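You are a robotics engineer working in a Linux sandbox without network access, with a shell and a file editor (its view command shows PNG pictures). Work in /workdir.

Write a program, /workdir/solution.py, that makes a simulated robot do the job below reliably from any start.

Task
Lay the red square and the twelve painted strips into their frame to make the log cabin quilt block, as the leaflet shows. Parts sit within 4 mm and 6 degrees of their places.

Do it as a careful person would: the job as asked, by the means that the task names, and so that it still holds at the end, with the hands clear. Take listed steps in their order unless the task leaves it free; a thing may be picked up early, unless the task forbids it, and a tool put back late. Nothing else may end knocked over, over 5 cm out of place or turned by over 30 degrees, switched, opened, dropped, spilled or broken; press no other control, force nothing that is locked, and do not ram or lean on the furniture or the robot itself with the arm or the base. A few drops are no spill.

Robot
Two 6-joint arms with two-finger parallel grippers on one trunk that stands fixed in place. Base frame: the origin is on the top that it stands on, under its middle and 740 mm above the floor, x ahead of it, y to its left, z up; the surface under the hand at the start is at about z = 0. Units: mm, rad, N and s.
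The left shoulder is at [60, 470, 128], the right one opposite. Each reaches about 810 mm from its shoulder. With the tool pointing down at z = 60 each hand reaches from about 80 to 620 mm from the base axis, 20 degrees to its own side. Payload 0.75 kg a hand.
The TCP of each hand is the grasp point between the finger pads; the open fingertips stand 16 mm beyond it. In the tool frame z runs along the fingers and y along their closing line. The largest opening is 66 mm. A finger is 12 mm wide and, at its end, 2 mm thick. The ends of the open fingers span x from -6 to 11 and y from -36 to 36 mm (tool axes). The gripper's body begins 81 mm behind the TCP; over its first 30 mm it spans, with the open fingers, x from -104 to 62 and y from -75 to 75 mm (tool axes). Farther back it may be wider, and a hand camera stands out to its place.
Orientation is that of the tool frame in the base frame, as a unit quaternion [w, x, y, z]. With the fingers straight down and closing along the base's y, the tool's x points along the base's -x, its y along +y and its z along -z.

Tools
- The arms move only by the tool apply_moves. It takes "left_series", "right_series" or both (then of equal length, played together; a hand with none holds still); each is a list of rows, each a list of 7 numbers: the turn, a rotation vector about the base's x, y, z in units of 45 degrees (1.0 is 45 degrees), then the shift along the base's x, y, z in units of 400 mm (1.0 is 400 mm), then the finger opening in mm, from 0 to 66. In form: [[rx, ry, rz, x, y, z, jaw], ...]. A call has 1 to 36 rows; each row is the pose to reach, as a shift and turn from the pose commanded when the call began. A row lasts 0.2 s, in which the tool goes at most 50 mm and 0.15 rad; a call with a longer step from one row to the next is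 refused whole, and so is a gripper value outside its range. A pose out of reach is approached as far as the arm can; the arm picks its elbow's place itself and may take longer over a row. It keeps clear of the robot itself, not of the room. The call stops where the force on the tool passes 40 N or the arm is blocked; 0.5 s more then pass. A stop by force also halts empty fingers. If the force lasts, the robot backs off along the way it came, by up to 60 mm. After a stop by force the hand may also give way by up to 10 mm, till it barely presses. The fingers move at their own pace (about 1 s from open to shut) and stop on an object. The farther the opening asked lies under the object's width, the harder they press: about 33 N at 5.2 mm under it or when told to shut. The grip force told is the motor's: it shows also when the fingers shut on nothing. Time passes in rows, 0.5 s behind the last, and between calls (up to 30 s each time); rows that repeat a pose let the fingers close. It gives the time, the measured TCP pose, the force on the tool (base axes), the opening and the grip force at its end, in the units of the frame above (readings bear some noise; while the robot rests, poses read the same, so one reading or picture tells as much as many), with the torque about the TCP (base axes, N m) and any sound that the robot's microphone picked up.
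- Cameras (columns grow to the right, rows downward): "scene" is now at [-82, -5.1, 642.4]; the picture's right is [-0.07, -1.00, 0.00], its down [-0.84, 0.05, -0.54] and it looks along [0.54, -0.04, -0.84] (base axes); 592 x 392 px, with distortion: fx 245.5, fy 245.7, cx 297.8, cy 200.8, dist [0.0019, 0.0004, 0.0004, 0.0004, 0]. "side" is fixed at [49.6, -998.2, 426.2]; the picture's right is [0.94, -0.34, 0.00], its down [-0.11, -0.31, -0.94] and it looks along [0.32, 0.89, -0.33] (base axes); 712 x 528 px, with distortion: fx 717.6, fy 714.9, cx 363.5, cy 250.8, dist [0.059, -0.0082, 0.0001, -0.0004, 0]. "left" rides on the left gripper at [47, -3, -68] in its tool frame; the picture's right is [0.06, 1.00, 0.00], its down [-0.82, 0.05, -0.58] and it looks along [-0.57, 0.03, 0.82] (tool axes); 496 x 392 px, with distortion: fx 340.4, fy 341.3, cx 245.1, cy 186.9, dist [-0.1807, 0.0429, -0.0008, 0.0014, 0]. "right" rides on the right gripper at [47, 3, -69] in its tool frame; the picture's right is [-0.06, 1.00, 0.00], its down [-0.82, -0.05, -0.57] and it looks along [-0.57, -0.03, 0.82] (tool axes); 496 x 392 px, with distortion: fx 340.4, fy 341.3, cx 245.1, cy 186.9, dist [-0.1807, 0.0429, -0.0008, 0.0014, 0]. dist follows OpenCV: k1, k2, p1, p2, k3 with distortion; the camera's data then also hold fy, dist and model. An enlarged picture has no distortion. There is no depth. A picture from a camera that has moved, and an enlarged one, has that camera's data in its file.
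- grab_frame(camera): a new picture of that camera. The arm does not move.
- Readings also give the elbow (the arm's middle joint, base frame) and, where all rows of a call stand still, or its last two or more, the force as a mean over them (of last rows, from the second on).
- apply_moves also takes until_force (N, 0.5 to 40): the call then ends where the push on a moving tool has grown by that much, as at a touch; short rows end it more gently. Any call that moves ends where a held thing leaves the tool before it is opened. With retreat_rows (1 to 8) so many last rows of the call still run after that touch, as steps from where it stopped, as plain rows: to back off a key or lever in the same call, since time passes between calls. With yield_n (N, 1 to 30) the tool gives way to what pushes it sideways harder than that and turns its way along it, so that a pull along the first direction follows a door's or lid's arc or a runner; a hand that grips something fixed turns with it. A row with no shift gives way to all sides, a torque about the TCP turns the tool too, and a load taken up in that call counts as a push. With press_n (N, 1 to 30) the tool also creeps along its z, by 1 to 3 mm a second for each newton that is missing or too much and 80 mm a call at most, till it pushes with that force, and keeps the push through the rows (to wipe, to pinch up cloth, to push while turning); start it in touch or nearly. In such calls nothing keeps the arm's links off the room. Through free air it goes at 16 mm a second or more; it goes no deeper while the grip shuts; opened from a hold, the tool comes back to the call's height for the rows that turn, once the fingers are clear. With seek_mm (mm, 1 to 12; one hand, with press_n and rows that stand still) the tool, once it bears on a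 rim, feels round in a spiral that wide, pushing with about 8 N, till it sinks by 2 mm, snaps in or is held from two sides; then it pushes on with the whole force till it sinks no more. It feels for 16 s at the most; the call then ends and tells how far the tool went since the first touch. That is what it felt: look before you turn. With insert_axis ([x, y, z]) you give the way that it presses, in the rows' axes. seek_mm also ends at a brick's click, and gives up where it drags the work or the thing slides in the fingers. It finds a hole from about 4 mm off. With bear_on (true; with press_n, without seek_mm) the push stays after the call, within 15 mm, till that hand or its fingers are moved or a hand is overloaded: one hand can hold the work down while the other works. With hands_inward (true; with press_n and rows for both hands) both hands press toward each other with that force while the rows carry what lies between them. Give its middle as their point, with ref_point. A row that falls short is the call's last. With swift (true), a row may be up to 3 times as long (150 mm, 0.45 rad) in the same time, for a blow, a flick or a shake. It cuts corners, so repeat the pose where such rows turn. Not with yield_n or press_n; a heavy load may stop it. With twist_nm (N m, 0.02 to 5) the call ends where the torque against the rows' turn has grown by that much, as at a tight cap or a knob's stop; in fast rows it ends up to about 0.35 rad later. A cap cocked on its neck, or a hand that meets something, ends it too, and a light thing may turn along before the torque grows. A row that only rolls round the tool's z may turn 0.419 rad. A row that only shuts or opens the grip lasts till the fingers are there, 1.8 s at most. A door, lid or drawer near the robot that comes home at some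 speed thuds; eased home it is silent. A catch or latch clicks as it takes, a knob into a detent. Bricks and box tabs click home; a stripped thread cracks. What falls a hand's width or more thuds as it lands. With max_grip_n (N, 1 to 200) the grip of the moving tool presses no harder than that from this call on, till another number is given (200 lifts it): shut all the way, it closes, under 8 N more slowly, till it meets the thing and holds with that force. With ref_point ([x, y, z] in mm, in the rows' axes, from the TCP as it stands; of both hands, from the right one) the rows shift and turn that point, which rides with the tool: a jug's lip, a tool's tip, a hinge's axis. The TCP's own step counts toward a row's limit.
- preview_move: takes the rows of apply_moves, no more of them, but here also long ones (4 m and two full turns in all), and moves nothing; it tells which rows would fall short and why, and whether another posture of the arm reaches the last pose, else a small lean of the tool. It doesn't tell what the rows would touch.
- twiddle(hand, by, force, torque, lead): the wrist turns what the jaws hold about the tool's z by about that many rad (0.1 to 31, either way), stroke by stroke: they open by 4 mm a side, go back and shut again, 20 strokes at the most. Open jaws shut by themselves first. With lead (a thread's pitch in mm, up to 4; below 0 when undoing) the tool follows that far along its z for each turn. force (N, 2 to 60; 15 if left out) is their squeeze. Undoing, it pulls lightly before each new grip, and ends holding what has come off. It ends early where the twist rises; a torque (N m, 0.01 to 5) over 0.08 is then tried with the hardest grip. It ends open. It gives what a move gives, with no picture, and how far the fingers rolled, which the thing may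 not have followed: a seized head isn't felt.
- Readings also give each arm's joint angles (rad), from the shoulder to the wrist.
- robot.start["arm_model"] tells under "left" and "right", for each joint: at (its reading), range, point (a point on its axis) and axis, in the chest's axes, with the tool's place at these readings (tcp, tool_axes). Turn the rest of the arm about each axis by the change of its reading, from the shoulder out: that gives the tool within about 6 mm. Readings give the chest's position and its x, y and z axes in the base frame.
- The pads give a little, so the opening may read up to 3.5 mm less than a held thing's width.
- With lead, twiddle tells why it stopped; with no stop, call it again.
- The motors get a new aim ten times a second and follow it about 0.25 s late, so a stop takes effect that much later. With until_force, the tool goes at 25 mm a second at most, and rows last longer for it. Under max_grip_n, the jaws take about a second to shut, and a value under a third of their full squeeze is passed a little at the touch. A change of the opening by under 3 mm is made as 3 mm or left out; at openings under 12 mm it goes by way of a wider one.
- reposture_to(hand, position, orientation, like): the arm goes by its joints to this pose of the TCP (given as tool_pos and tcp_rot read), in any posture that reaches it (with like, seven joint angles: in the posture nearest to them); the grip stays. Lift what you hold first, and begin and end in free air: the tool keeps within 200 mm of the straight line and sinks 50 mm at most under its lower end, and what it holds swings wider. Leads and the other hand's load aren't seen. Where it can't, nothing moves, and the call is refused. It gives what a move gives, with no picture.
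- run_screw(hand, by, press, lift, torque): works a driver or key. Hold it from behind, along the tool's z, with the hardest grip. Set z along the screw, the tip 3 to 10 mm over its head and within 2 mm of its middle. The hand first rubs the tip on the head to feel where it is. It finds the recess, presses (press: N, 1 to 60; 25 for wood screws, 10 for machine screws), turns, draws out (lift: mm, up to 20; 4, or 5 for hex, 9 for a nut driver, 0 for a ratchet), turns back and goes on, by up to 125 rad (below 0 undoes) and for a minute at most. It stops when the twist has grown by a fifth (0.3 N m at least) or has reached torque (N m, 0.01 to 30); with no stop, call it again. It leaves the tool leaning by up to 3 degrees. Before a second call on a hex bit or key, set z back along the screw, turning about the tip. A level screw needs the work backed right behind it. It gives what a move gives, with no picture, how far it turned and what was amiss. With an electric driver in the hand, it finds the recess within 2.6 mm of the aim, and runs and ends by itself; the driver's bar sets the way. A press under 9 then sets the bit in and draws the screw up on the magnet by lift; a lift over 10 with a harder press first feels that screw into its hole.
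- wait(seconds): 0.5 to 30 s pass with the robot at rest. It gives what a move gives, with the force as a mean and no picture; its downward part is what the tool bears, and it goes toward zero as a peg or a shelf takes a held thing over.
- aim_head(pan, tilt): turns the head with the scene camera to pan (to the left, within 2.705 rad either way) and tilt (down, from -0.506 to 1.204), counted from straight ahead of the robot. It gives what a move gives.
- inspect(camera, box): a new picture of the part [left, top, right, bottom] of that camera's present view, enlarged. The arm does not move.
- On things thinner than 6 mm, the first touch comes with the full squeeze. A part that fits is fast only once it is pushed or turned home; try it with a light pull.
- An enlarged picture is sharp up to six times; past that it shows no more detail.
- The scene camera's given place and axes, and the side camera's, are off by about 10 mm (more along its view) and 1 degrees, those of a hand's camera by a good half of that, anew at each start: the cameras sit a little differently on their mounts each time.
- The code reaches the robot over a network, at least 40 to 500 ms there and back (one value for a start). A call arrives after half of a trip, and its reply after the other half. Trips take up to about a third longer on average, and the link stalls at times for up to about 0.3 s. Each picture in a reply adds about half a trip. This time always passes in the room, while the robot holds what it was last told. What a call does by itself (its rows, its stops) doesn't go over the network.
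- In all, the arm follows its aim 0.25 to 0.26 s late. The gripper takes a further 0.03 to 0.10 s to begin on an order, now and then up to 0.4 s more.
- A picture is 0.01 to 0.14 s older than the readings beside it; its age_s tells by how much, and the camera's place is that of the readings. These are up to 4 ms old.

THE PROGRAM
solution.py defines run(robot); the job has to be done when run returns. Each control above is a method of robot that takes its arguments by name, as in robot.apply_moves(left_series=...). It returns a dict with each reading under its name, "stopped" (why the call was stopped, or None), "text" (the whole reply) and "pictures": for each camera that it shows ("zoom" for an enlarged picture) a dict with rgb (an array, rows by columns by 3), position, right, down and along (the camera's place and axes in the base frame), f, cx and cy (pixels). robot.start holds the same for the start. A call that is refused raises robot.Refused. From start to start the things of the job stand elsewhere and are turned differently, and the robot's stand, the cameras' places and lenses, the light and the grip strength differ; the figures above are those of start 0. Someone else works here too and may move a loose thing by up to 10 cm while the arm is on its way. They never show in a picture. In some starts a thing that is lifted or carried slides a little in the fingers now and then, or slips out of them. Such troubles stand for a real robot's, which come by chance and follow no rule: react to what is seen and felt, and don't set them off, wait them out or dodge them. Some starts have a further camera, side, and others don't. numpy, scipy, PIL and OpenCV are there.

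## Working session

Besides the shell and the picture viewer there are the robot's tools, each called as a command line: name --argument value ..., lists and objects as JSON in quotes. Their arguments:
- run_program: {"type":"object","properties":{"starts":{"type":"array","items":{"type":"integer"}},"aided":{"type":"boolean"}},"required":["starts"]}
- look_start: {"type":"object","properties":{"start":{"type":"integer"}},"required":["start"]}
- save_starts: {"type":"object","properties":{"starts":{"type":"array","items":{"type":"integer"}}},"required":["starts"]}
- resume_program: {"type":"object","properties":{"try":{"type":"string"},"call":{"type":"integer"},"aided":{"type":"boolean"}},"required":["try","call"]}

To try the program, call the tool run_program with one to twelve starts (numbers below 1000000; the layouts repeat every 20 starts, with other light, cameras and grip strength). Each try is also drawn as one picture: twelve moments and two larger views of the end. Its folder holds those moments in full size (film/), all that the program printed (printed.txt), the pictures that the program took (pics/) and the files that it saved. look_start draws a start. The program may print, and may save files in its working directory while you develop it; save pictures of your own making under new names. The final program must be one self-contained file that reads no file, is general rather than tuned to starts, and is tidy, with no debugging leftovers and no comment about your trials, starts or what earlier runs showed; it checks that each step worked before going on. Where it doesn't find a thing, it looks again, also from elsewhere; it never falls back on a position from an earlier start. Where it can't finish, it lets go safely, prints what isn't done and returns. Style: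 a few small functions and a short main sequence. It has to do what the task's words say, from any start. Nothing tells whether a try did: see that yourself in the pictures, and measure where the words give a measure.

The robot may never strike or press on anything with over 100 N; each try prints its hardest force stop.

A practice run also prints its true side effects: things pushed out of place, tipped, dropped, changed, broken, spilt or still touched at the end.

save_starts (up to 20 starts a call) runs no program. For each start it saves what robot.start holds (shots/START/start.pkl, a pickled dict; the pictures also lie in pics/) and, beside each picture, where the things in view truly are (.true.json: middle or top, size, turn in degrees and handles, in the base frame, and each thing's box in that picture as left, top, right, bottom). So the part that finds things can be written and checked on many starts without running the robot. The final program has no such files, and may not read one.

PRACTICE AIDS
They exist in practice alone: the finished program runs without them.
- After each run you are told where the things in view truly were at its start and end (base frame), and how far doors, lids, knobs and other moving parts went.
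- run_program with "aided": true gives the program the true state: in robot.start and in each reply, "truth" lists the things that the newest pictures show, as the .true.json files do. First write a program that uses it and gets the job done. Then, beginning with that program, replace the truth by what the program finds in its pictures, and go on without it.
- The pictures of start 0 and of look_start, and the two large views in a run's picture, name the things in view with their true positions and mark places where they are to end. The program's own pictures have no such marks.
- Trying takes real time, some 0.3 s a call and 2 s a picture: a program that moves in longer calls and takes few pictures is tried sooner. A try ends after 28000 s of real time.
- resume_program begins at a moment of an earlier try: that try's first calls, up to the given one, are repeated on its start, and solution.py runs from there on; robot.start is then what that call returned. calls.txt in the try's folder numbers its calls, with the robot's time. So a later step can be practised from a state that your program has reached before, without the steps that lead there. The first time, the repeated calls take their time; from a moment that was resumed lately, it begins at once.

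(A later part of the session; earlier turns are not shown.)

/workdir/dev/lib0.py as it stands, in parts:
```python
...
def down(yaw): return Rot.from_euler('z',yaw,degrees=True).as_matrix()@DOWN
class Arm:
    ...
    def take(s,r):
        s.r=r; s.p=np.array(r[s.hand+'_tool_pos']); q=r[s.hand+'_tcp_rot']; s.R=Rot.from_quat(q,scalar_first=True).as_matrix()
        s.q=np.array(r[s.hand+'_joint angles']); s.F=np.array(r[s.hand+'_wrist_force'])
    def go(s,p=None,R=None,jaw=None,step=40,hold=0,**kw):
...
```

run_program --starts '[0]' --aided true

```text
start 0: the program ran to its end; ended at 108 s after 93 calls; force stops 0; side effects: none; picture: runs/003_start0/film.png
truly, at the start (base frame, mm): quilt block frame middle [390.0, -90.0, 23.0], turned 90.0 degrees; center square middle [280.0, 235.0, 21.0], turned 137.0 degrees; short cream strip middle [294.0, -331.0, 21.0], turned -93.0 degrees; long cream strip middle [253.0, 299.0, 21.0], turned 164.0 degrees; short teal strip middle [203.0, -69.0, 21.0], turned -32.0 degrees; long teal strip middle [461.0, -518.0, 21.0], turned 39.0 degrees; short yellow strip middle [495.0, 76.0, 21.0], turned -22.0 degrees; long yellow strip middle [334.0, -265.0, 21.0], turned -90.0 degrees; short blue strip middle [435.0, 135.0, 21.0], turned -178.0 degrees; long blue strip middle [400.0, -375.0, 21.0], turned -167.0 degrees; short pink strip middle [479.0, 218.0, 21.0], turned -49.0 degrees; long pink strip middle [450.0, -315.0, 21.0], turned 179.0 degrees; short purple strip middle [348.0, 332.0, 21.0], turned 99.0 degrees; long purple strip middle [405.0, -425.0, 21.0], turned 179.0 degrees; barn quilt project board middle [375.0, -90.0, 7.0], turned -90.0 degrees; log cabin leaflet middle [690.0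, -90.0, 133.0], turned -90.0 degrees
truly, at the end (base frame, mm): quilt block frame middle [390.0, -90.0, 23.0], turned 90.0 degrees; center square middle [280.0, 235.0, 21.0], turned 137.0 degrees; short cream strip middle [294.0, -331.0, 21.0], turned -93.0 degrees; long cream strip middle [253.0, 299.0, 21.0], turned 164.0 degrees; short teal strip middle [203.0, -69.0, 21.0], turned -32.0 degrees; long teal strip middle [461.0, -518.0, 21.0], turned 39.0 degrees; short yellow strip middle [495.0, 76.0, 21.0], turned -22.0 degrees; long yellow strip middle [334.0, -265.0, 21.0], turned -90.0 degrees; short blue strip middle [435.0, 135.0, 21.0], turned -178.0 degrees; long blue strip middle [400.0, -375.0, 21.0], turned -167.0 degrees; short pink strip middle [479.0, 218.0, 21.0], turned -49.0 degrees; long pink strip middle [450.0, -315.0, 21.0], turned 179.0 degrees; short purple strip middle [348.0, 332.0, 21.0], turned 99.0 degrees; long purple strip middle [405.0, -425.0, 21.0], turned 179.0 degrees; barn quilt project board middle [375.0, -90.0, 7.0], turned -90.0 degrees
-1.4] rot [ 0.   -0.11 -0.11] F [2.7 5.7 3.3] w 65.9 0.0 None
ax2 t 72.1 cmd [340. -90. 160.] err [-0.1  0.1 -2.1] rot [ 0.    0.   -0.11] F [3.5 5.8 3.1] w 65.9 0.0 None
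wait t 74.8 cmd [340. -90. 160.] err [-0.2 -0.2 -2.3] rot [-0.11  0.   -0.11] F [2.6 4.8 1.9] w 65.9 0.1 None
yaw t 76.1 cmd [340. -90. 160.] err [-0.6 -1.1 -2.6] rot [-0.34  0.23 -0.29] F [ 0.7  1.4 -0.1] w 65.9 0.1 None
yaw t 77.0 cmd [340. -90. 160.] err [-0.2 -0.4 -2.9] rot [-0.12  0.11 -0.46] F [4.3 6.5 1.9] w 65.9 0.2 None
yaw t 78.0 cmd [340. -90. 160.] err [ 0.  -0.3 -4.5] rot [ 0.    0.   -0.17] F [4.8 6.5 2.5] w 65.9 0.1 None
yaw t 78.9 cmd [340. -90. 160.] err [ 0.  -0.3 -4.6] rot [ 0.    0.   -0.57] F [4.7 6.5 0.3] w 65.9 0.1 None
yaw t 79.9 cmd [340. -90. 160.] err [-1.4 -2.4 -4.5] rot [-0.46  0.34 -0.51] F [-2.8 -1.5 -1.6] w 65.9 0.1 None
yaw t 80.8 cmd [340. -90. 160.] err [-1.5 -2.5 -4.4] rot [-0.58  0.45 -0.22] F [-4.2 -5.  -2.9] w 65.9 0.1 None
yaw t 81.8 cmd [340. -90. 160.] err [-1.4 -1.4 -4.1] rot [-0.35  0.34  0.18] F [ 1.2  1.8 -0.6] w 65.9 0.1 None
yaw t 82.7 cmd [340. -90. 160.] err [-1.4 -1.4 -4. ] rot [-0.35  0.34  0.46] F [-1.5 -2.2 -2.2] w 65.9 0.0 None
yaw t 83.6 cmd [340. -90. 160.] err [-1.3 -1.4 -3.9] rot [-0.23  0.34  0.18] F [ 0.1 -0.3 -0.9] w 65.9 0.0 None
yaw t 84.6 cmd [340. -90. 160.] err [-1.3 -1.4 -3.8] rot [-0.23  0.34  0.46] F [ 0.4 -0.5 -1.1] w 65.9 0.0 None
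yaw t 85.5 cmd [340. -90. 160.] err [-1.3 -1.3 -3.8] rot [-0.23  0.34  0.4 ] F [1.7 1.9 1.1] w 65.9 0.1 None
yaw t 86.5 cmd [340. -90. 160.] err [-1.2 -1.2 -3.7] rot [-0.23  0.34  0.46] F [1.2 2.2 0.5] w 65.9 0.1 None
down t 88.4 cmd [340. -90. 100.] err [-0.8 -0.5  4.3] rot [ 0.8  -0.46  0.46] F [0.3 0.9 2.6] w 65.9 0.2 None
up t 90.4 cmd [340. -90. 160.] err [ -2.5  -2.9 -13.1] rot [-0.92  0.92  0.46] F [-0.8 -1.1 -3.7] w 65.9 0.1 None
down t 92.3 cmd [340. -90. 100.] err [-1.2 -1.2  4.3] rot [ 0.69 -0.34  0.46] F [0.9 1.2 3.2] w 65.9 0.0 None
up t 94.2 cmd [340. -90. 160.] err [ -2.1  -2.5 -11.9] rot [-1.03  0.92  0.46] F [-0.4  0.7 -4.3] w 65.9 0.2 None
down t 96.2 cmd [340. -90. 100.] err [-0.7 -0.4  4.8] rot [ 0.8  -0.46  0.34] F [1.4 0.4 3.3] w 65.9 0.1 None
up t 98.1 cmd [340. -90. 160.] err [ -2.   -2.7 -10.9] rot [-0.92  0.92  0.34] F [-0.5 -0.8 -4.4] w 65.9 0.0 None
up t 100.0 cmd [340. -90. 130.] err [-0.1 -0.2  3.4] rot [ 0.23 -0.11  0.23] F [2.6 3.2 0.7] w 22.6 0.0 None
up t 102.7 cmd [340. -90. 130.] err [-0.1 -0.1  2.9] rot [ 0.34 -0.11  0.23] F [2.3 3.3 1.8] w 0.0 25.0 None
```

```bash
cd /workdir; head -62 runs/003_start0/printed.txt | cut -c1-125; ls runs/003_start0/pics/*.png
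```

```text
start t 3.0 cmd [340. -90. 160.] err [ 1.3 -2.2  4.1] rot [ 0.23 -0.11  0.  ] F [ 0.5 -1.3  2. ] w 65.9 0.1 None
wait t 4.3 cmd [340. -90. 160.] err [ 1.4 -1.9  2.8] rot [ 0.23 -0.11  0.  ] F [-0.7 -1.6  1.6] w 65.9 0.1 None
wait t 5.5 cmd [340. -90. 160.] err [ 1.3 -1.8  2.6] rot [ 0.23 -0.11  0.  ] F [-0.6 -2.   1.5] w 65.9 0.0 None
wait t 6.7 cmd [340. -90. 160.] err [ 1.3 -1.8  2.4] rot [ 0.23 -0.11  0.  ] F [-0.4 -1.8  1.8] w 65.9 0.1 None
wait3 t 10.5 cmd [340. -90. 160.] err [ 1.1 -1.8  2.2] rot [ 0.11 -0.11  0.  ] F [-0.4 -1.2  1.3] w 65.9 0.1 None
ax0 t 11.8 cmd [340.7 -90.  160. ] err [ 0.3 -1.7  2. ] rot [ 0.11 -0.11  0.  ] F [-1.3 -1.7  0.6] w 65.9 0.0 None
ax0 t 12.7 cmd [341.4 -90.  160. ] err [-0.4 -1.7  1.9] rot [ 0.11 -0.11  0.  ] F [-2.3 -3.6 -0.4] w 65.9 0.0 None
ax0 t 13.7 cmd [342.1 -90.  160. ] err [-1.1 -1.7  0.9] rot [0. 0. 0.] F [-3.3 -5.3 -1.5] w 65.9 0.0 None
ax0 t 14.7 cmd [342.8 -90.  160. ] err [-1.7 -1.6  0.9] rot [0. 0. 0.] F [-3.5 -5.4 -0.4] w 65.9 0.0 None
ax0 t 15.6 cmd [343.5 -90.  160. ] err [-2.6 -1.8  0.3] rot [-0.11  0.11  0.  ] F [-4.9 -6.6 -2.4] w 65.9 0.0 None
ax0 t 16.7 cmd [344.2 -90.  160. ] err [-3.2 -1.8  0.3] rot [-0.11  0.11  0.  ] F [-4.  -5.7 -0.9] w 65.9 0.1 None
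ax0 t 17.6 cmd [344.9 -90.  160. ] err [-3.7 -1.7 -0.2] rot [-0.23  0.11  0.  ] F [-5.9 -6.4 -2.1] w 65.9 0.0 None
ax0 t 18.6 cmd [345.6 -90.  160. ] err [-4.  -1.2  0. ] rot [-0.23  0.11  0.  ] F [-6.4 -7.  -3.1] w 65.9 0.0 None
wait t 21.3 cmd [345.6 -90.  160. ] err [-3.6 -1.   0.3] rot [-0.11  0.11  0.  ] F [-5.1 -6.8 -2.5] w 65.9 0.2 None
ax0 t 22.6 cmd [344.9 -90.  160. ] err [-2.6 -1.   0.5] rot [-0.11  0.11  0.  ] F [-4.3 -4.6 -1.5] w 65.9 0.1 None
ax0 t 23.6 cmd [344.2 -90.  160. ] err [-1.8 -0.9  0.5] rot [-0.11  0.11  0.  ] F [-3.  -5.6 -1.7] w 65.9 0.1 None
ax0 t 24.5 cmd [343.5 -90.  160. ] err [-1.3 -1.2  0.5] rot [-0.23  0.23  0.  ] F [-2.7 -4.6 -1.7] w 65.9 0.1 None
ax0 t 25.5 cmd [342.8 -90.  160. ] err [-0.6 -1.2  0.6] rot [-0.23  0.11  0.  ] F [-0.6 -1.2  0.1] w 65.9 0.1 None
ax0 t 26.4 cmd [342.1 -90.  160. ] err [ 0.2 -1.   0.5] rot [-0.11  0.11  0.  ] F [0.5 1.5 1.4] w 65.9 0.2 None
ax0 t 27.4 cmd [341.4 -90.  160. ] err [ 1.2 -0.6  0.5] rot [0. 0. 0.] F [2.7 2.1 1.6] w 65.9 0.0 None
ax0 t 28.3 cmd [340.7 -90.  160. ] err [ 1.8 -0.6 -0.3] rot [0. 0. 0.] F [4.6 4.6 2.6] w 65.9 0.0 None
ax0 t 29.3 cmd [340. -90. 160.] err [ 2.2 -0.9 -0.8] rot [-0.11  0.11  0.  ] F [3.8 4.5 2.5] w 65.9 0.1 None
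wait t 32.0 cmd [340. -90. 160.] err [ 1.7 -1.3 -1.9] rot [-0.23  0.11  0.  ] F [4.  4.3 2.4] w 65.9 0.2 None
ax1 t 33.3 cmd [340.  -89.3 160. ] err [ 1.6 -2.  -1.9] rot [-0.23  0.23  0.  ] F [-0.6 -1.4 -0.8] w 65.9 0.1 None
ax1 t 34.2 cmd [340.  -88.6 160. ] err [ 1.5 -2.6 -1.9] rot [-0.23  0.23  0.  ] F [-0.3 -0.8 -0.4] w 65.9 0.0 None
ax1 t 35.2 cmd [340.  -87.9 160. ] err [ 1.4 -3.3 -1.9] rot [-0.23  0.23 -0.11] F [-2.9 -5.4 -1.4] w 65.9 0.1 None
ax1 t 36.1 cmd [340.  -87.2 160. ] err [ 1.4 -3.9 -1.8] rot [-0.23  0.23 -0.11] F [-2.8 -4.8 -1.8] w 65.9 0.1 None
ax1 t 37.2 cmd [340.  -86.5 160. ] err [ 1.1 -4.  -0.8] rot [-0.23  0.11 -0.11] F [-2.4 -3.4 -1.1] w 65.9 0.1 None
ax1 t 38.1 cmd [340.  -85.8 160. ] err [ 1.3 -3.9 -0.7] rot [ 0.    0.   -0.11] F [-0.4 -0.6 -0.5] w 65.9 0.0 None
ax1 t 39.1 cmd [340.  -85.1 160. ] err [ 1.  -4.4 -0.6] rot [ 0.    0.   -0.11] F [-4.3 -7.2 -2.6] w 65.9 0.0 None
ax1 t 40.0 cmd [340.  -84.4 160. ] err [ 0.8 -4.8 -0.5] rot [ 0.    0.   -0.11] F [-4.  -5.4 -2.3] w 65.9 0.0 None
wait t 42.8 cmd [340.  -84.4 160. ] err [ 0.8 -4.5 -0.4] rot [ 0.    0.   -0.11] F [-2.6 -5.3 -1.1] w 65.9 0.0 None
ax1 t 44.1 cmd [340.  -85.1 160. ] err [ 0.6 -3.8 -0.3] rot [ 0.    0.   -0.11] F [-3.9 -7.  -2. ] w 65.9 0.1 None
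ax1 t 45.0 cmd [340.  -85.8 160. ] err [ 0.6 -3.  -0.3] rot [ 0.    0.   -0.11] F [ 0.4 -0.2 -0.9] w 65.9 0.0 None
ax1 t 46.0 cmd [340.  -86.5 160. ] err [ 1.  -1.6 -0.3] rot [ 0.23 -0.11 -0.11] F [3.6 4.7 1.7] w 65.9 0.1 None
ax1 t 46.9 cmd [340.  -87.2 160. ] err [ 0.9 -0.9 -0.4] rot [ 0.11 -0.11 -0.11] F [2.3 1.8 1.5] w 65.9 0.1 None
ax1 t 47.9 cmd [340.  -87.9 160. ] err [ 0.8 -0.3 -0.7] rot [ 0.11 -0.11 -0.11] F [4.4 5.3 2.3] w 65.9 0.0 None
ax1 t 48.8 cmd [340.  -88.6 160. ] err [ 0.7  0.4 -0.8] rot [ 0.11 -0.11 -0.11] F [4.  4.5 1.8] w 65.9 0.1 None
ax1 t 49.8 cmd [340.  -89.3 160. ] err [ 0.3  0.2 -2.7] rot [ 0.    0.   -0.11] F [5.1 5.7 2.3] w 65.9 0.0 None
ax1 t 50.7 cmd [340. -90. 160.] err [ 0.2  0.8 -2.8] rot [-0.11  0.   -0.11] F [3.1 5.5 2.3] w 65.9 0.2 None
wait t 53.4 cmd [340. -90. 160.] err [ 0.1  0.6 -3. ] rot [-0.11  0.   -0.11] F [3.3 4.6 1.7] w 65.9 0.1 None
ax2 t 54.7 cmd [340.  -90.  160.7] err [ 0.1  0.5 -3.7] rot [-0.11  0.   -0.11] F [1.8 1.1 0.8] w 65.9 0.1 None
ax2 t 55.6 cmd [340.  -90.  161.4] err [-0.2  0.2 -4.7] rot [-0.23  0.11 -0.11] F [ 1.3  2.4 -0.1] w 65.9 0.0 None
ax2 t 56.6 cmd [340.  -90.  162.1] err [-0.9 -0.5 -4.9] rot [-0.46  0.34 -0.11] F [-2.  -3.5 -3. ] w 65.9 0.2 None
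ax2 t 57.5 cmd [340.  -90.  162.8] err [-0.9 -0.5 -5.5] rot [-0.46  0.34 -0.11] F [ 1.4  3.  -0.6] w 65.9 0.0 None
ax2 t 58.5 cmd [340.  -90.  163.5] err [-1.1 -0.8 -6. ] rot [-0.46  0.34 -0.11] F [-1.  -0.9 -2.4] w 65.9 0.0 None
ax2 t 59.4 cmd [340.  -90.  164.2] err [-1.5 -1.3 -6.7] rot [-0.57  0.46 -0.11] F [-2.7 -3.2 -2.8] w 65.9 0.0 None
ax2 t 60.3 cmd [340.  -90.  164.9] err [-0.9 -0.8 -5.8] rot [-0.46  0.34 -0.11] F [-4.2 -4.5 -3.8] w 65.9 0.2 None
ax2 t 61.3 cmd [340.  -90.  165.6] err [-0.9 -0.9 -6.3] rot [-0.46  0.34 -0.11] F [-2.7 -3.7 -3.6] w 65.9 0.1 None
wait t 64.0 cmd [340.  -90.  165.6] err [-0.8 -0.7 -5.6] rot [-0.34  0.34 -0.11] F [-1.7 -3.1 -3.6] w 65.9 0.0 None
ax2 t 65.3 cmd [340.  -90.  164.9] err [-0.7 -0.6 -4.6] rot [-0.34  0.34 -0.11] F [-1.7 -2.7 -1.6] w 65.9 0.0 None
ax2 t 66.3 cmd [340.  -90.  164.2] err [-0.6 -0.6 -3.8] rot [-0.34  0.23 -0.11] F [-0.6  0.3 -1.5] w 65.9 0.0 None
ax2 t 67.2 cmd [340.  -90.  163.5] err [ 0.2  0.2 -3.1] rot [-0.11  0.11 -0.11] F [5.4 6.  2.1] w 65.9 0.1 None
ax2 t 68.2 cmd [340.  -90.  162.8] err [ 0.4  0.5 -2.6] rot [ 0.    0.   -0.11] F [5.1 5.8 2.3] w 65.9 0.1 None
ax2 t 69.1 cmd [340.  -90.  162.1] err [ 0.3  0.4 -2. ] rot [ 0.    0.   -0.11] F [3.9 6.2 1.9] w 65.9 0.1 None
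ax2 t 70.0 cmd [340.  -90.  161.4] err [ 0.6  0.3 -1.8] rot [ 0.   -0.11 -0.11] F [4.3 5.3 1.8] w 65.9 0.1 None
ax2 t 71.1 cmd [340.  -90.  160.7] err [ 0.6  0.3 -1.4] rot [ 0.   -0.11 -0.11] F [2.7 5.7 3.3] w 65.9 0.0 None
ax2 t 72.1 cmd [340. -90. 160.] err [-0.1  0.1 -2.1] rot [ 0.    0.   -0.11] F [3.5 5.8 3.1] w 65.9 0.0 None
wait t 74.8 cmd [340. -90. 160.] err [-0.2 -0.2 -2.3] rot [-0.11  0.   -0.11] F [2.6 4.8 1.9] w 65.9 0.1 None
yaw t 76.1 cmd [340. -90. 160.] err [-0.6 -1.1 -2.6] rot [-0.34  0.23 -0.29] F [ 0.7  1.4 -0.1] w 65.9 0.1 None
yaw t 77.0 cmd [340. -90. 160.] err [-0.2 -0.4 -2.9] rot [-0.12  0.11 -0.46] F [4.3 6.5 1.9] w 65.9 0.2 None
yaw t 78.0 cmd [340. -90. 160.] err [ 0.  -0.3 -4.5] rot [ 0.    0.   -0.17] F [4.8 6.5 2.5] w 65.9 0.1 None
runs/003_start0/pics/000_left.png
runs/003_start0/pics/000_right.png
runs/003_start0/pics/000_scene.png
runs/003_start0/pics/000_side.png
runs/003_start0/pics/008_right.png
runs/003_start0/pics/020_right.png
runs/003_start0/pics/032_right.png
runs/003_start0/pics/044_right.png
runs/003_start0/pics/056_right.png
runs/003_start0/pics/068_right.png
runs/003_start0/pics/080_right.png
runs/003_start0/pics/104_right.png
runs/003_start0/pics/106_right.png
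runs/003_start0/pics/110_scene.png
runs/003_start0/pics/111_zoom.png
```

```bash
cd /workdir; cat > dev/sheet.py <<'EOF'
import sys
from PIL import Image
out,cols,scale=sys.argv[1],int(sys.argv[2]),float(sys.argv[3]); fs=sys.argv[4:]
ims=[Image.open(f).convert('RGB') for f in fs]
w=max(i.width for i in ims); h=max(i.height for i in ims)
W=Image.new('RGB',(w*cols,h*((len(ims)+cols-1)//cols)))
for k,i in enumerate(ims): W.paste(i,(w*(k%cols),h*(k//cols)))
W.resize((int(W.width*scale),int(W.height*scale)),Image.LANCZOS).save(out)
EOF
d=runs/003_start0/pics; python3 dev/sheet.py pics/a.png 2 1.3 $d/008_right.png $d/104_right.png $d/106_right.png $d/111_zoom.png
```

```text
(no output)
```

View /workdir/pics/a.png

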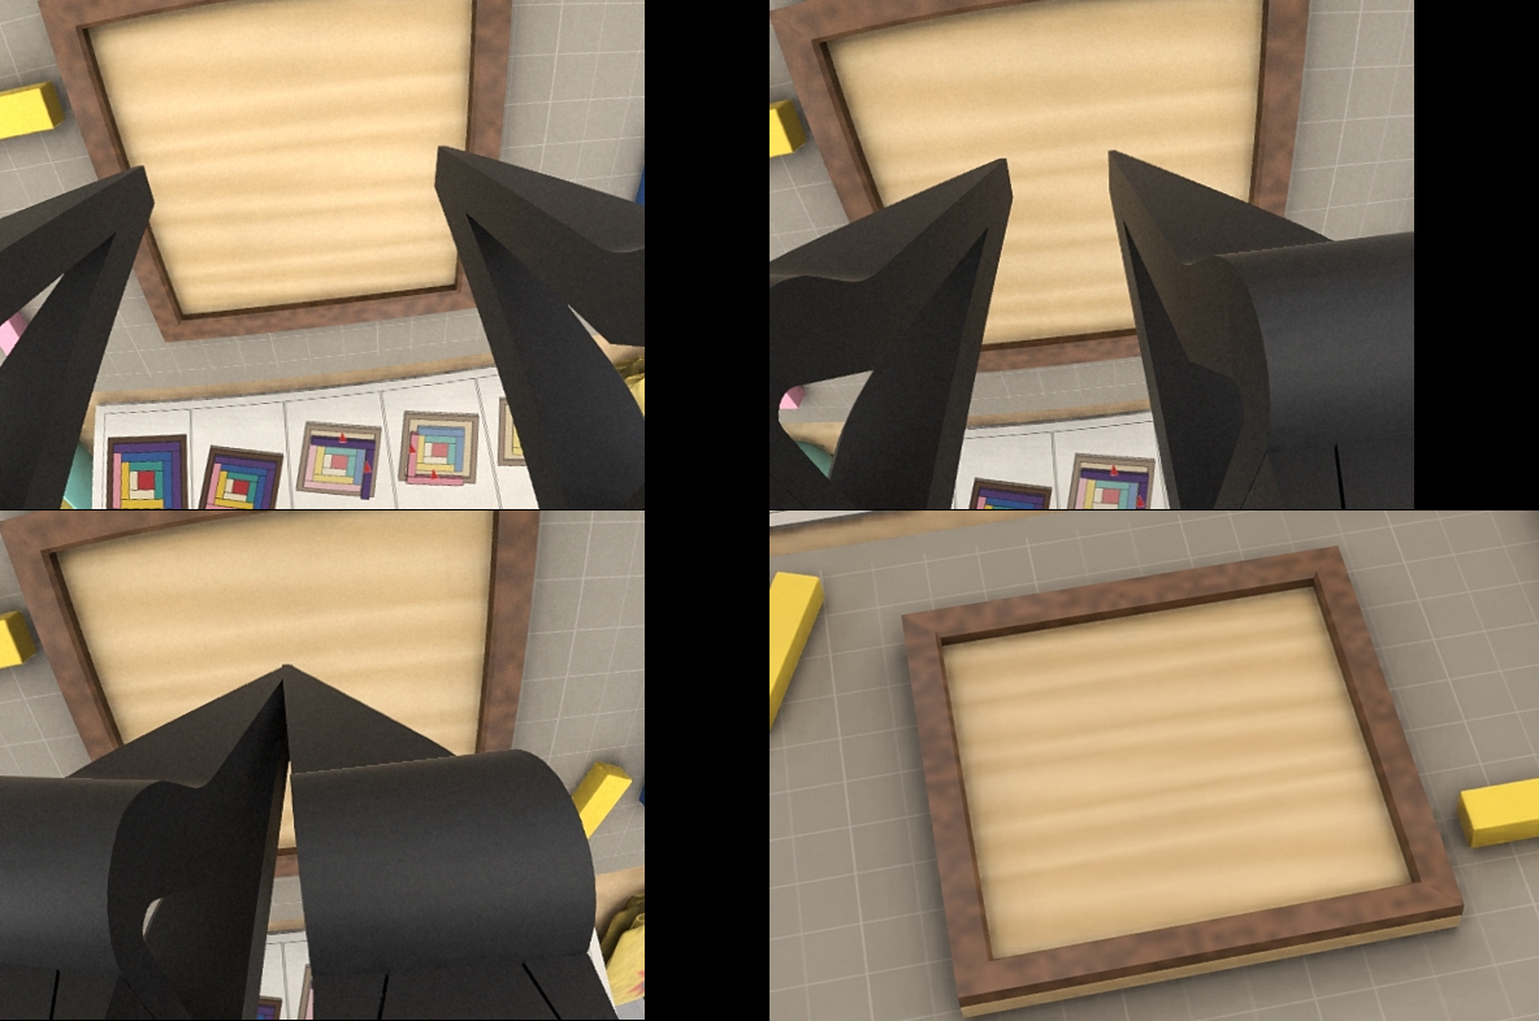

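```bash
cd /workdir; cat > dev/fitframe.py <<'EOF'
import numpy as np, json, cv2, pickle
from PIL import Image
from scipy.optimize import least_squares
from scipy.spatial.transform import Rotation as Rot
from scipy.ndimage import map_coordinates, gaussian_filter
np.set_printoptions(precision=2,suppress=True,linewidth=200)
def load(f):
    c=json.load(open(f+'.json')); c['rgb']=np.array(Image.open(f+'.png').convert('RGB')); return c
def proj(c,X):
    x=X[:,0]/X[:,2]; y=X[:,1]/X[:,2]
    if 'dist' in c:
        k1,k2,p1,p2,k3=c['dist']; r=x*x+y*y; g=1+k1*r+k2*r*r
        x,y=x*g+2*p1*x*y+p2*(r+2*x*x), y*g+p1*(r+2*y*y)+2*p2*x*y
    return np.c_[c['cx']+c['f']*x,c['cy']+c.get('fy',c['f'])*y]
c=load('runs/003_start0/pics/111_zoom'); print({k:v for k,v in c.items() if k!='rgb'})
im=cv2.resize(c['rgb'],None,fx=3,fy=3,interpolation=cv2.INTER_CUBIC)
Image.fromarray(im).save('pics/a.png')
EOF
python3 dev/fitframe.py
```

```text
{'position': [-80.1, -16.3, 646.1], 'right': [-0.1998, -0.9798, 0.0], 'down': [-0.7964, 0.1624, -0.5825], 'along': [0.5708, -0.1164, -0.8128], 'f': 1376.4, 'cx': 339.7, 'cy': 239.9, 'age_s': 0.04}
```

View /workdir/pics/a.png

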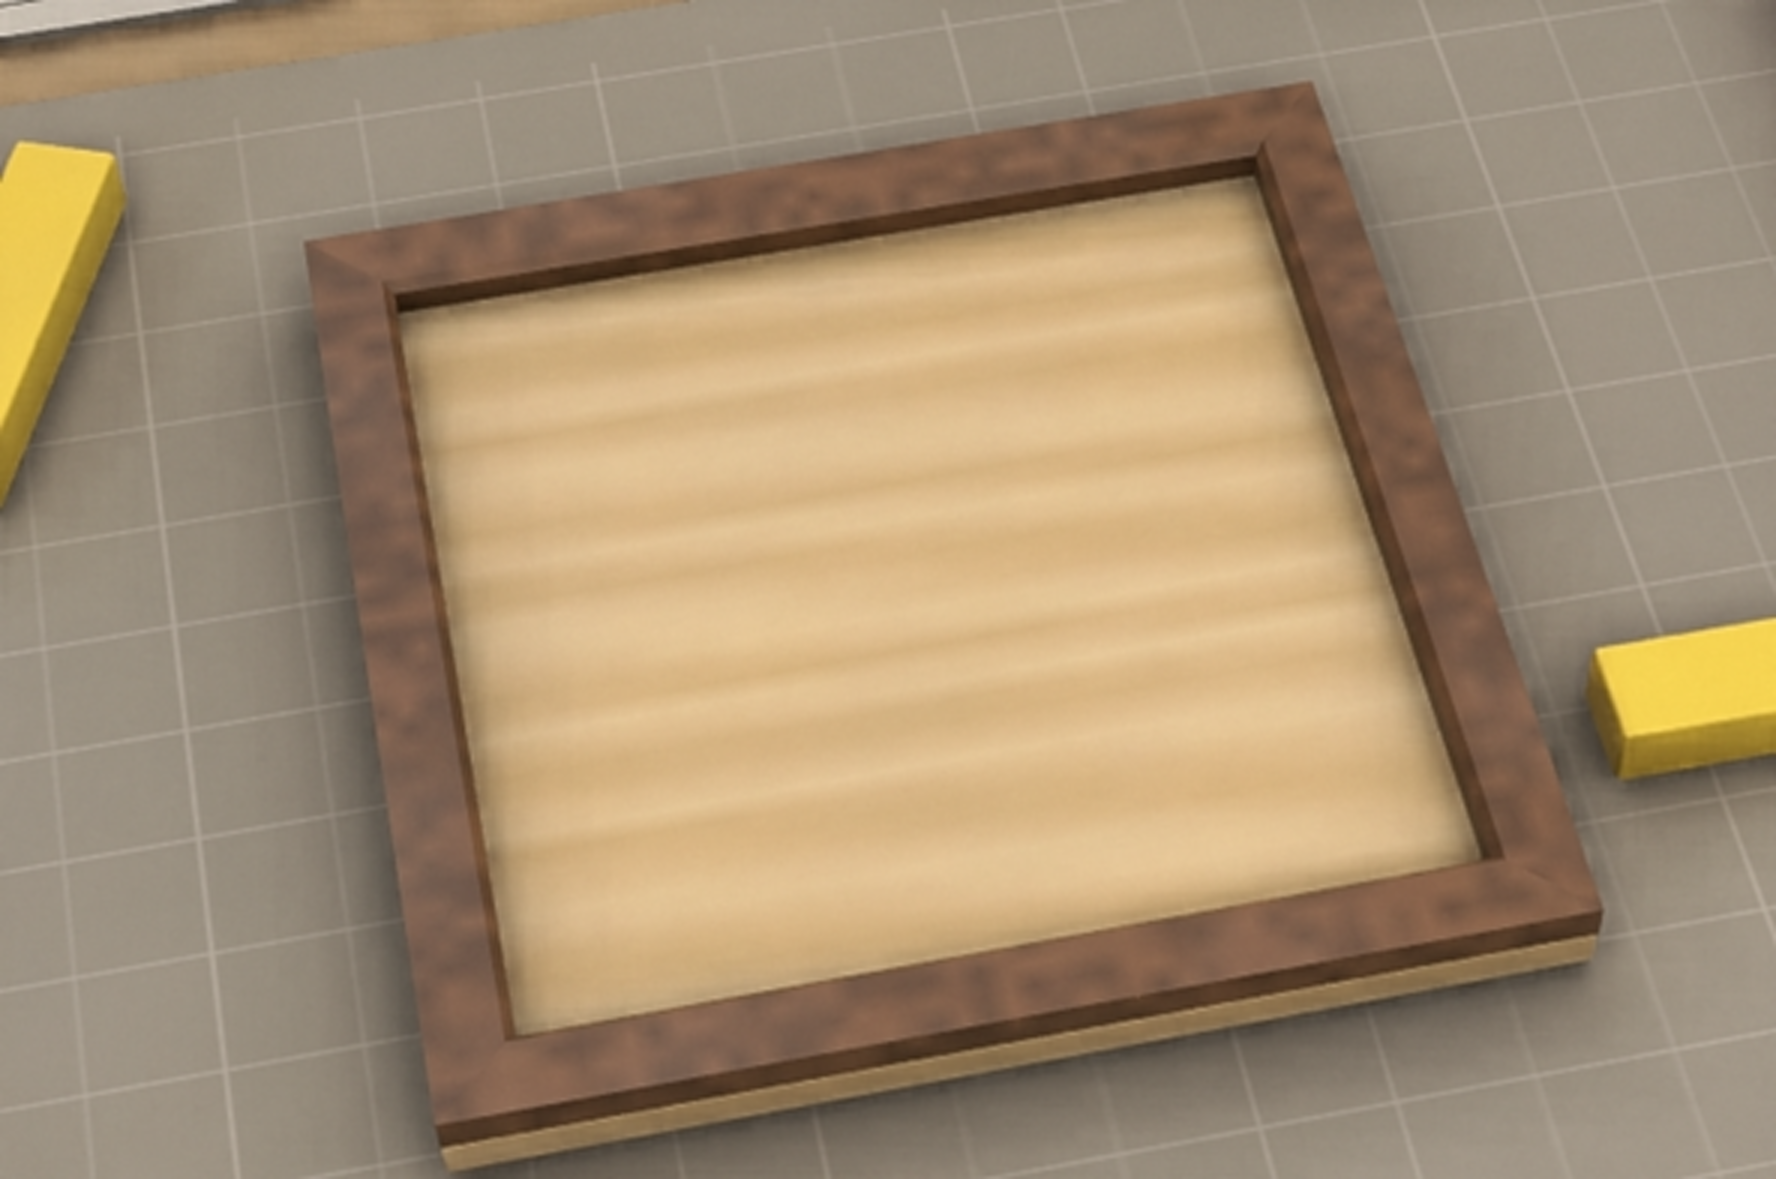

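```bash
cd /workdir; cat >> dev/fitframe.py <<'EOF'
Rc=np.array([c['right'],c['down'],c['along']]); C=np.array(c['position'])
def model(p):
    a,b,hc,hf,hb=p[6:]
    o=104.5
    P=[(o,o,32),(o,-o,32),(-o,-o,32),(-o,o,32),(a,a,32),(a,-a,32),(b,b,hc),(b,-b,hc),(b,b,hf),(b,-b,hf),(-o,o,hb),(-o,-o,hb),(-o,o,13),(-o,-o,13)]
    P=np.array(P,float)+[390,-90,0]
    X=(P-C-p[3:6])@(Rot.from_rotvec(p[:3]).as_matrix()@Rc).T
    return proj(c,X)
obs=np.array([(304,241),(1311,82),(1602,910),(436,1128),(383,280),(1266,139),(396,293),(1256,155),(400,316),(1254,176),(441,1147),(1597,934),(447,1172),(1590,958)])
obs=(obs+0.5)/3-0.5
s=least_squares(lambda p:(model(p)-obs).ravel(),[0,0,0,0,0,0,91,89,30,22,22])
print(s.x, s.fun)
L=pickle.load(open('runs/003_start0/log.pkl','rb'))
for l in L: print(l['tag'],l['p'],l['q'].tolist(), l['pic']['position'])
print(L[0]['truth'])
EOF
python3 dev/fitframe.py | cut -c1-600
```

```text
{'position': [-80.1, -16.3, 646.1], 'right': [-0.1998, -0.9798, 0.0], 'down': [-0.7964, 0.1624, -0.5825], 'along': [0.5708, -0.1164, -0.8128], 'f': 1376.4, 'cx': 339.7, 'cy': 239.9, 'age_s': 0.04}
[-0.    0.   -0.01 -8.08  0.45  3.77 90.72 88.48 30.01 23.43 23.29] [ 0.58  0.1   0.48 -0.52 -0.16 -1.02 -0.26 -1.94 -0.37  0.14 -0.75 -0.24 -0.11  0.16 -0.2  -0.15 -0.   -0.24  0.07  0.24  0.15  0.13 -0.19 -0.2   0.54  1.53  0.18  2.02]
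f [341.1 -91.8 162.2] [0.932, 0.4, 0.0, 1.237, 0.002, 1.503, 0.93] [293.6 -89.1 230.5]
ax01 [342.  -91.  160.3] [0.93, 0.408, 0.0, 1.229, 0.0, 1.508, 0.93] [294.8 -88.1 228.8]
ax0-1 [341.7 -91.3 158.1] [0.932, 0.408, 0.0, 1.236, 0.0, 1.503, 0.93] [294.5 -88.1 226.7]
ax11 [340.8 -88.9 159.6] [0.935, 0.408, 0.0, 1.229, 0.0, 1.503, 0.937] [293.5 -85.8 227.8]
ax1-1 [340.1 -89.4 157. ] [0.937, 0.408, 0.0, 1.239, 0.0, 1.496, 0.937] [292.9 -86.1 225. ]
ax21 [339.2 -90.7 160. ] [0.935, 0.407, 0.0, 1.23, 0.0, 1.513, 0.937] [292.2 -87.1 228.2]
ax2-1 [339.8 -90.2 157.7] [0.935, 0.405, 0.0, 1.241, 0.0, 1.496, 0.937] [292.7 -87.1 225.9]
jaw22 [339.9 -90.2 133.4] [0.935, 0.412, 0.0, 1.312, 0.002, 1.414, 0.93] [292.7 -87.6 201.7]
jaw0 [339.9 -90.1 132.9] [0.935, 0.412, 0.0, 1.314, 0.002, 1.41, 0.93] [292.7 -87.6 201.3]
[{'name': 'quilt block frame', 'centre': [390.0, -90.0, 23.0], 'size': [209.0, 209.0, 19.0], 'yaw': 90.0, 'tilt': 0, 'foot_top_z': [13.0, 32.0]}, {'name': 'center square', 'centre': [280.0, 235.0, 21.0], 'size': [44.0, 44.0, 15.0], 'yaw': 137.0, 'tilt': 0, 'foot_top_z': [13.0, 28.0]}, {'name': 'short cream strip', 'centre': [294.0, -331.0, 21.0], 'size': [44.0, 22.0, 15.0], 'yaw': -93.0, 'tilt': 0, 'foot_top_z': [13.0, 28.0]}, {'name': 'long cream strip', 'centre': [253.0, 299.0, 21.0], 'size': [66.0, 22.0, 15.0], 'yaw': 164.0, 'tilt': 0, 'foot_top_z': [13.0, 28.0]}, {'name': 'short teal strip
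```

```bash
cd /workdir; cat >> dev/lib0.py <<'EOF'
J6=[0,1,3,4,5,6]
class Kin:
    def __init__(s,start,hand):
        m=start['arm_model'][hand]; o=np.array(start['chest position'])
        s.q0=np.array(m['at'])[J6]; s.pt=np.array(m['point'])[J6]+o; s.ax=np.array(m['axis'])[J6]; s.ax/=np.linalg.norm(s.ax,axis=1)[:,None]
        s.T0=np.eye(4); s.T0[:3,:3]=Rot.from_matrix(np.array(m['tool_axes']).T).as_matrix(); s.T0[:3,3]=np.array(m['tcp'])+o
    def fk(s,q,jac=False):
        T=np.eye(4); A=[];P=[]
        for a,p,d in zip(s.ax,s.pt,q-s.q0):
            A.append(T[:3,:3]@a); P.append(T[:3,:3]@p+T[:3,3])
            M=np.eye(4); M[:3,:3]=Rot.from_rotvec(a*d).as_matrix(); M[:3,3]=p-M[:3,:3]@p; T=T@M
        T=T@s.T0
        if not jac: return T
        A=np.array(A);P=np.array(P)
        return T,np.r_[np.cross(A,T[:3,3]-P).T,A.T]
    def ik(s,p,R,q):
        q=np.array(q,float)
        for i in range(30):
            T,J=s.fk(q,True)
            e=np.r_[p-T[:3,3],Rot.from_matrix(R@T[:3,:3].T).as_rotvec()]
            d=np.linalg.solve(J,e); q+=d*min(1,0.3/max(1e-9,abs(d).max()))
            if abs(d).max()<1e-6: break
        return q
def play(a,k,qs,**kw):
    rows=[]
    for q in qs:
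        T=k.fk(q); rows.append([float(v) for v in [*(Rot.from_matrix(T[:3,:3]@a.cR.T).as_rotvec()/(np.pi/4)),*((T[:3,3]-a.cp)/400),a.jaw]])
    r=a.robot.apply_moves(**{a.hand+'_series':rows},**kw)
    a.cp=T[:3,3].copy(); a.cR=T[:3,:3].copy(); a.take(r); return r
EOF
cat > dev/e2.py <<'EOF'
def run(robot):
    a=Arm(robot,'right'); l=Arm(robot,'left'); k=Kin(robot.start,'right')
    l.go([250,400,250])
    a.go([390,-90,90],down(0),hold=5)
    q0=k.ik(a.cp,a.cR,a.q[J6]); log=[]
    def rec(tag):
        qc=k.ik(a.cp,a.cR,a.q[J6]); qr=k.ik(a.p,a.R,a.q[J6])
        log.append((tag,a.r['t'],qc,qr,a.q[J6],a.cp,a.p,a.F))
        print(tag,a.r['t'],'cmd',(qc-q0)*1e3,'read',(qr-q0)*1e3,'p',a.p)
    rec('start')
    for s in list(range(2,26,2))+list(range(22,-26,-2))+list(range(-22,2,2)):
        play(a,k,[q0+s*1e-3*np.array([1,1,-1,1,1,1])]*2); rec('tri')
    rng=np.random.default_rng(0)
    for amp,per in ((12,1),(20,1),(12,2),(20,2),(30,1)):
        for rep in range(4):
            play(a,k,[q0+rng.choice([-1,1],6)*0.03]*2+[q0]*3); rec('pre')
            n=12
            qs=[]
            for i in range(n): qs+=[q0+(-1)**i*amp*1e-3*(1-i/n)*np.array([1,1,-1,1,1,1])]*per
            play(a,k,qs+[q0]); rec(f'dith{amp},{per}')
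    pickle.dump(log,open('log.pkl','wb'))
EOF
cat dev/lib0.py dev/e2.py > solution.py
```

```text
(no output)
```

run_program --starts '[0]'

```text
start 0: the program ran to its end; ended at 181 s after 90 calls; force stops 0; side effects: none; picture: runs/004_start0/film.png
truly, at the start (base frame, mm): quilt block frame middle [390.0, -90.0, 23.0], turned 90.0 degrees; center square middle [280.0, 235.0, 21.0], turned 137.0 degrees; short cream strip middle [294.0, -331.0, 21.0], turned -93.0 degrees; long cream strip middle [253.0, 299.0, 21.0], turned 164.0 degrees; short teal strip middle [203.0, -69.0, 21.0], turned -32.0 degrees; long teal strip middle [461.0, -518.0, 21.0], turned 39.0 degrees; short yellow strip middle [495.0, 76.0, 21.0], turned -22.0 degrees; long yellow strip middle [334.0, -265.0, 21.0], turned -90.0 degrees; short blue strip middle [435.0, 135.0, 21.0], turned -178.0 degrees; long blue strip middle [400.0, -375.0, 21.0], turned -167.0 degrees; short pink strip middle [479.0, 218.0, 21.0], turned -49.0 degrees; long pink strip middle [450.0, -315.0, 21.0], turned 179.0 degrees; short purple strip middle [348.0, 332.0, 21.0], turned 99.0 degrees; long purple strip middle [405.0, -425.0, 21.0], turned 179.0 degrees; barn quilt project board middle [375.0, -90.0, 7.0], turned -90.0 degrees; log cabin leaflet middle [690.0, -90.0, 133.0], turned -90.0 degrees
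truly, at the end (base frame, mm): quilt block frame middle [390.0, -90.0, 23.0], turned 90.0 degrees; center square middle [280.0, 235.0, 21.0], turned 137.0 degrees; short cream strip middle [294.0, -331.0, 21.0], turned -93.0 degrees; long cream strip middle [253.0, 299.0, 21.0], turned 164.0 degrees; short teal strip middle [203.0, -69.0, 21.0], turned -32.0 degrees; long teal strip middle [461.0, -518.0, 21.0], turned 39.0 degrees; short yellow strip middle [495.0, 76.0, 21.0], turned -22.0 degrees; long yellow strip middle [334.0, -265.0, 21.0], turned -90.0 degrees; short blue strip middle [435.0, 135.0, 21.0], turned -178.0 degrees; long blue strip middle [400.0, -375.0, 21.0], turned -167.0 degrees; short pink strip middle [479.0, 218.0, 21.0], turned -49.0 degrees; long pink strip middle [450.0, -315.0, 21.0], turned 179.0 degrees; short purple strip middle [348.0, 332.0, 21.0], turned 99.0 degrees; long purple strip middle [405.0, -425.0, 21.0], turned 179.0 degrees; barn quilt project board middle [375.0, -90.0, 7.0], turned -90.0 degrees; log cabin leaflet middle [690.0, -90.0, 133.0], turned -90.0 degrees
.64] p [385.8 -91.7  83.5]
pre 109.6 cmd [ 0. -0.  0.  0.  0.  0.] read [-0.12 12.96  4.38 -0.5  -4.54  3.99] p [389.6 -90.7  82.2]
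dith12,2 115.3 cmd [ 0. -0.  0.  0. -0.  0.] read [ -0.53   2.04  23.86  -0.53 -13.11  -0.42] p [387.8 -93.1  82. ]
pre 117.1 cmd [-0. -0.  0.  0. -0. -0.] read [  1.63  -1.23  42.81   2.13 -10.53  -8.87] p [383.  -96.2  78.2]
dith12,2 122.8 cmd [ 0. -0.  0. -0. -0.  0.] read [  0.33  -8.07  31.58   3.31 -18.07   1.57] p [386.5 -92.8  84.8]
pre 124.5 cmd [-0. -0.  0.  0. -0. -0.] read [ -0.05  14.78  23.72   1.92 -10.27  -8.49] p [386.5 -93.5  75.7]
dith12,2 130.3 cmd [ 0.  0. -0.  0.  0.  0.] read [ -0.15  -3.42  21.57   3.31 -12.71   1.12] p [387.6 -91.9  85.4]
pre 132.0 cmd [ 0. -0.  0.  0. -0.  0.] read [ -2.81 -14.02  30.79   1.55 -15.47   4.84] p [387.9 -94.1  88. ]
dith20,2 137.8 cmd [ 0.  0. -0.  0.  0.  0.] read [ -1.64  -2.27  16.51   3.1  -11.62   1.68] p [388.9 -91.6  86.3]
pre 139.5 cmd [ 0.  0. -0.  0.  0.  0.] read [ 2.23 -9.2  19.16  4.62 -6.01 -6.75] p [386.2 -91.3  89. ]
dith20,2 145.3 cmd [ 0.  0. -0.  0.  0.  0.] read [-1.   -4.45 19.6   5.05 -5.58  1.91] p [387.1 -92.6  86.5]
pre 147.0 cmd [ 0.  0. -0. -0.  0.  0.] read [  5.39   5.35  36.92  -0.87 -13.85  -6.42] p [383.3 -93.9  76.6]
dith20,2 152.9 cmd [ 0. -0.  0. -0. -0.  0.] read [ -0.42  -2.79  25.3    3.51 -14.24   0.8 ] p [387.2 -92.5  84. ]
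pre 154.7 cmd [ 0. -0.  0.  0. -0.  0.] read [-10.33  11.77   7.82   3.83  -5.65  -1.16] p [392.4 -94.   81.8]
dith20,2 160.5 cmd [ 0. -0.  0. -0. -0.  0.] read [ -0.5    0.65  24.87   5.07 -15.95   2.36] p [387.2 -92.1  82.4]
pre 162.2 cmd [ 0.  0. -0. -0.  0.  0.] read [ -5.35 -13.27  12.88   4.76 -14.12   5.64] p [391.3 -91.2  92.9]
dith30,1 165.5 cmd [ 0. -0.  0. -0. -0.  0.] read [ -0.82  -2.59  29.08   0.83 -15.2    2.99] p [387.2 -93.6  82.8]
pre 167.3 cmd [ 0. -0.  0. -0. -0.  0.] read [ -3.49 -24.4   41.28   2.7  -19.9   -0.1 ] p [387.  -95.3  90.1]
dith30,1 170.6 cmd [ 0.  0. -0.  0.  0.  0.] read [ -1.87 -12.93  27.56  -1.15 -10.31  -1.63] p [387.8 -94.3  88.4]
pre 172.4 cmd [ 0.  0. -0.  0.  0.  0.] read [  5.72 -12.88  18.95   1.75  -1.94  -4.65] p [384.9 -91.   90.9]
dith30,1 175.7 cmd [ 0.  0. -0.  0.  0.  0.] read [-0.11 -4.63 22.97  2.16 -8.57 -0.59] p [387.  -92.9  85.6]
pre 177.4 cmd [-0. -0.  0. -0. -0. -0.] read [  5.32   1.76  38.32   3.62 -10.56  -3.51] p [382.1 -94.   78. ]
dith30,1 180.8 cmd [ 0.  0. -0.  0.  0.  0.] read [ -2.56   0.97  16.08   0.2  -14.23  -2.61] p [390.  -91.9  84.8]
```

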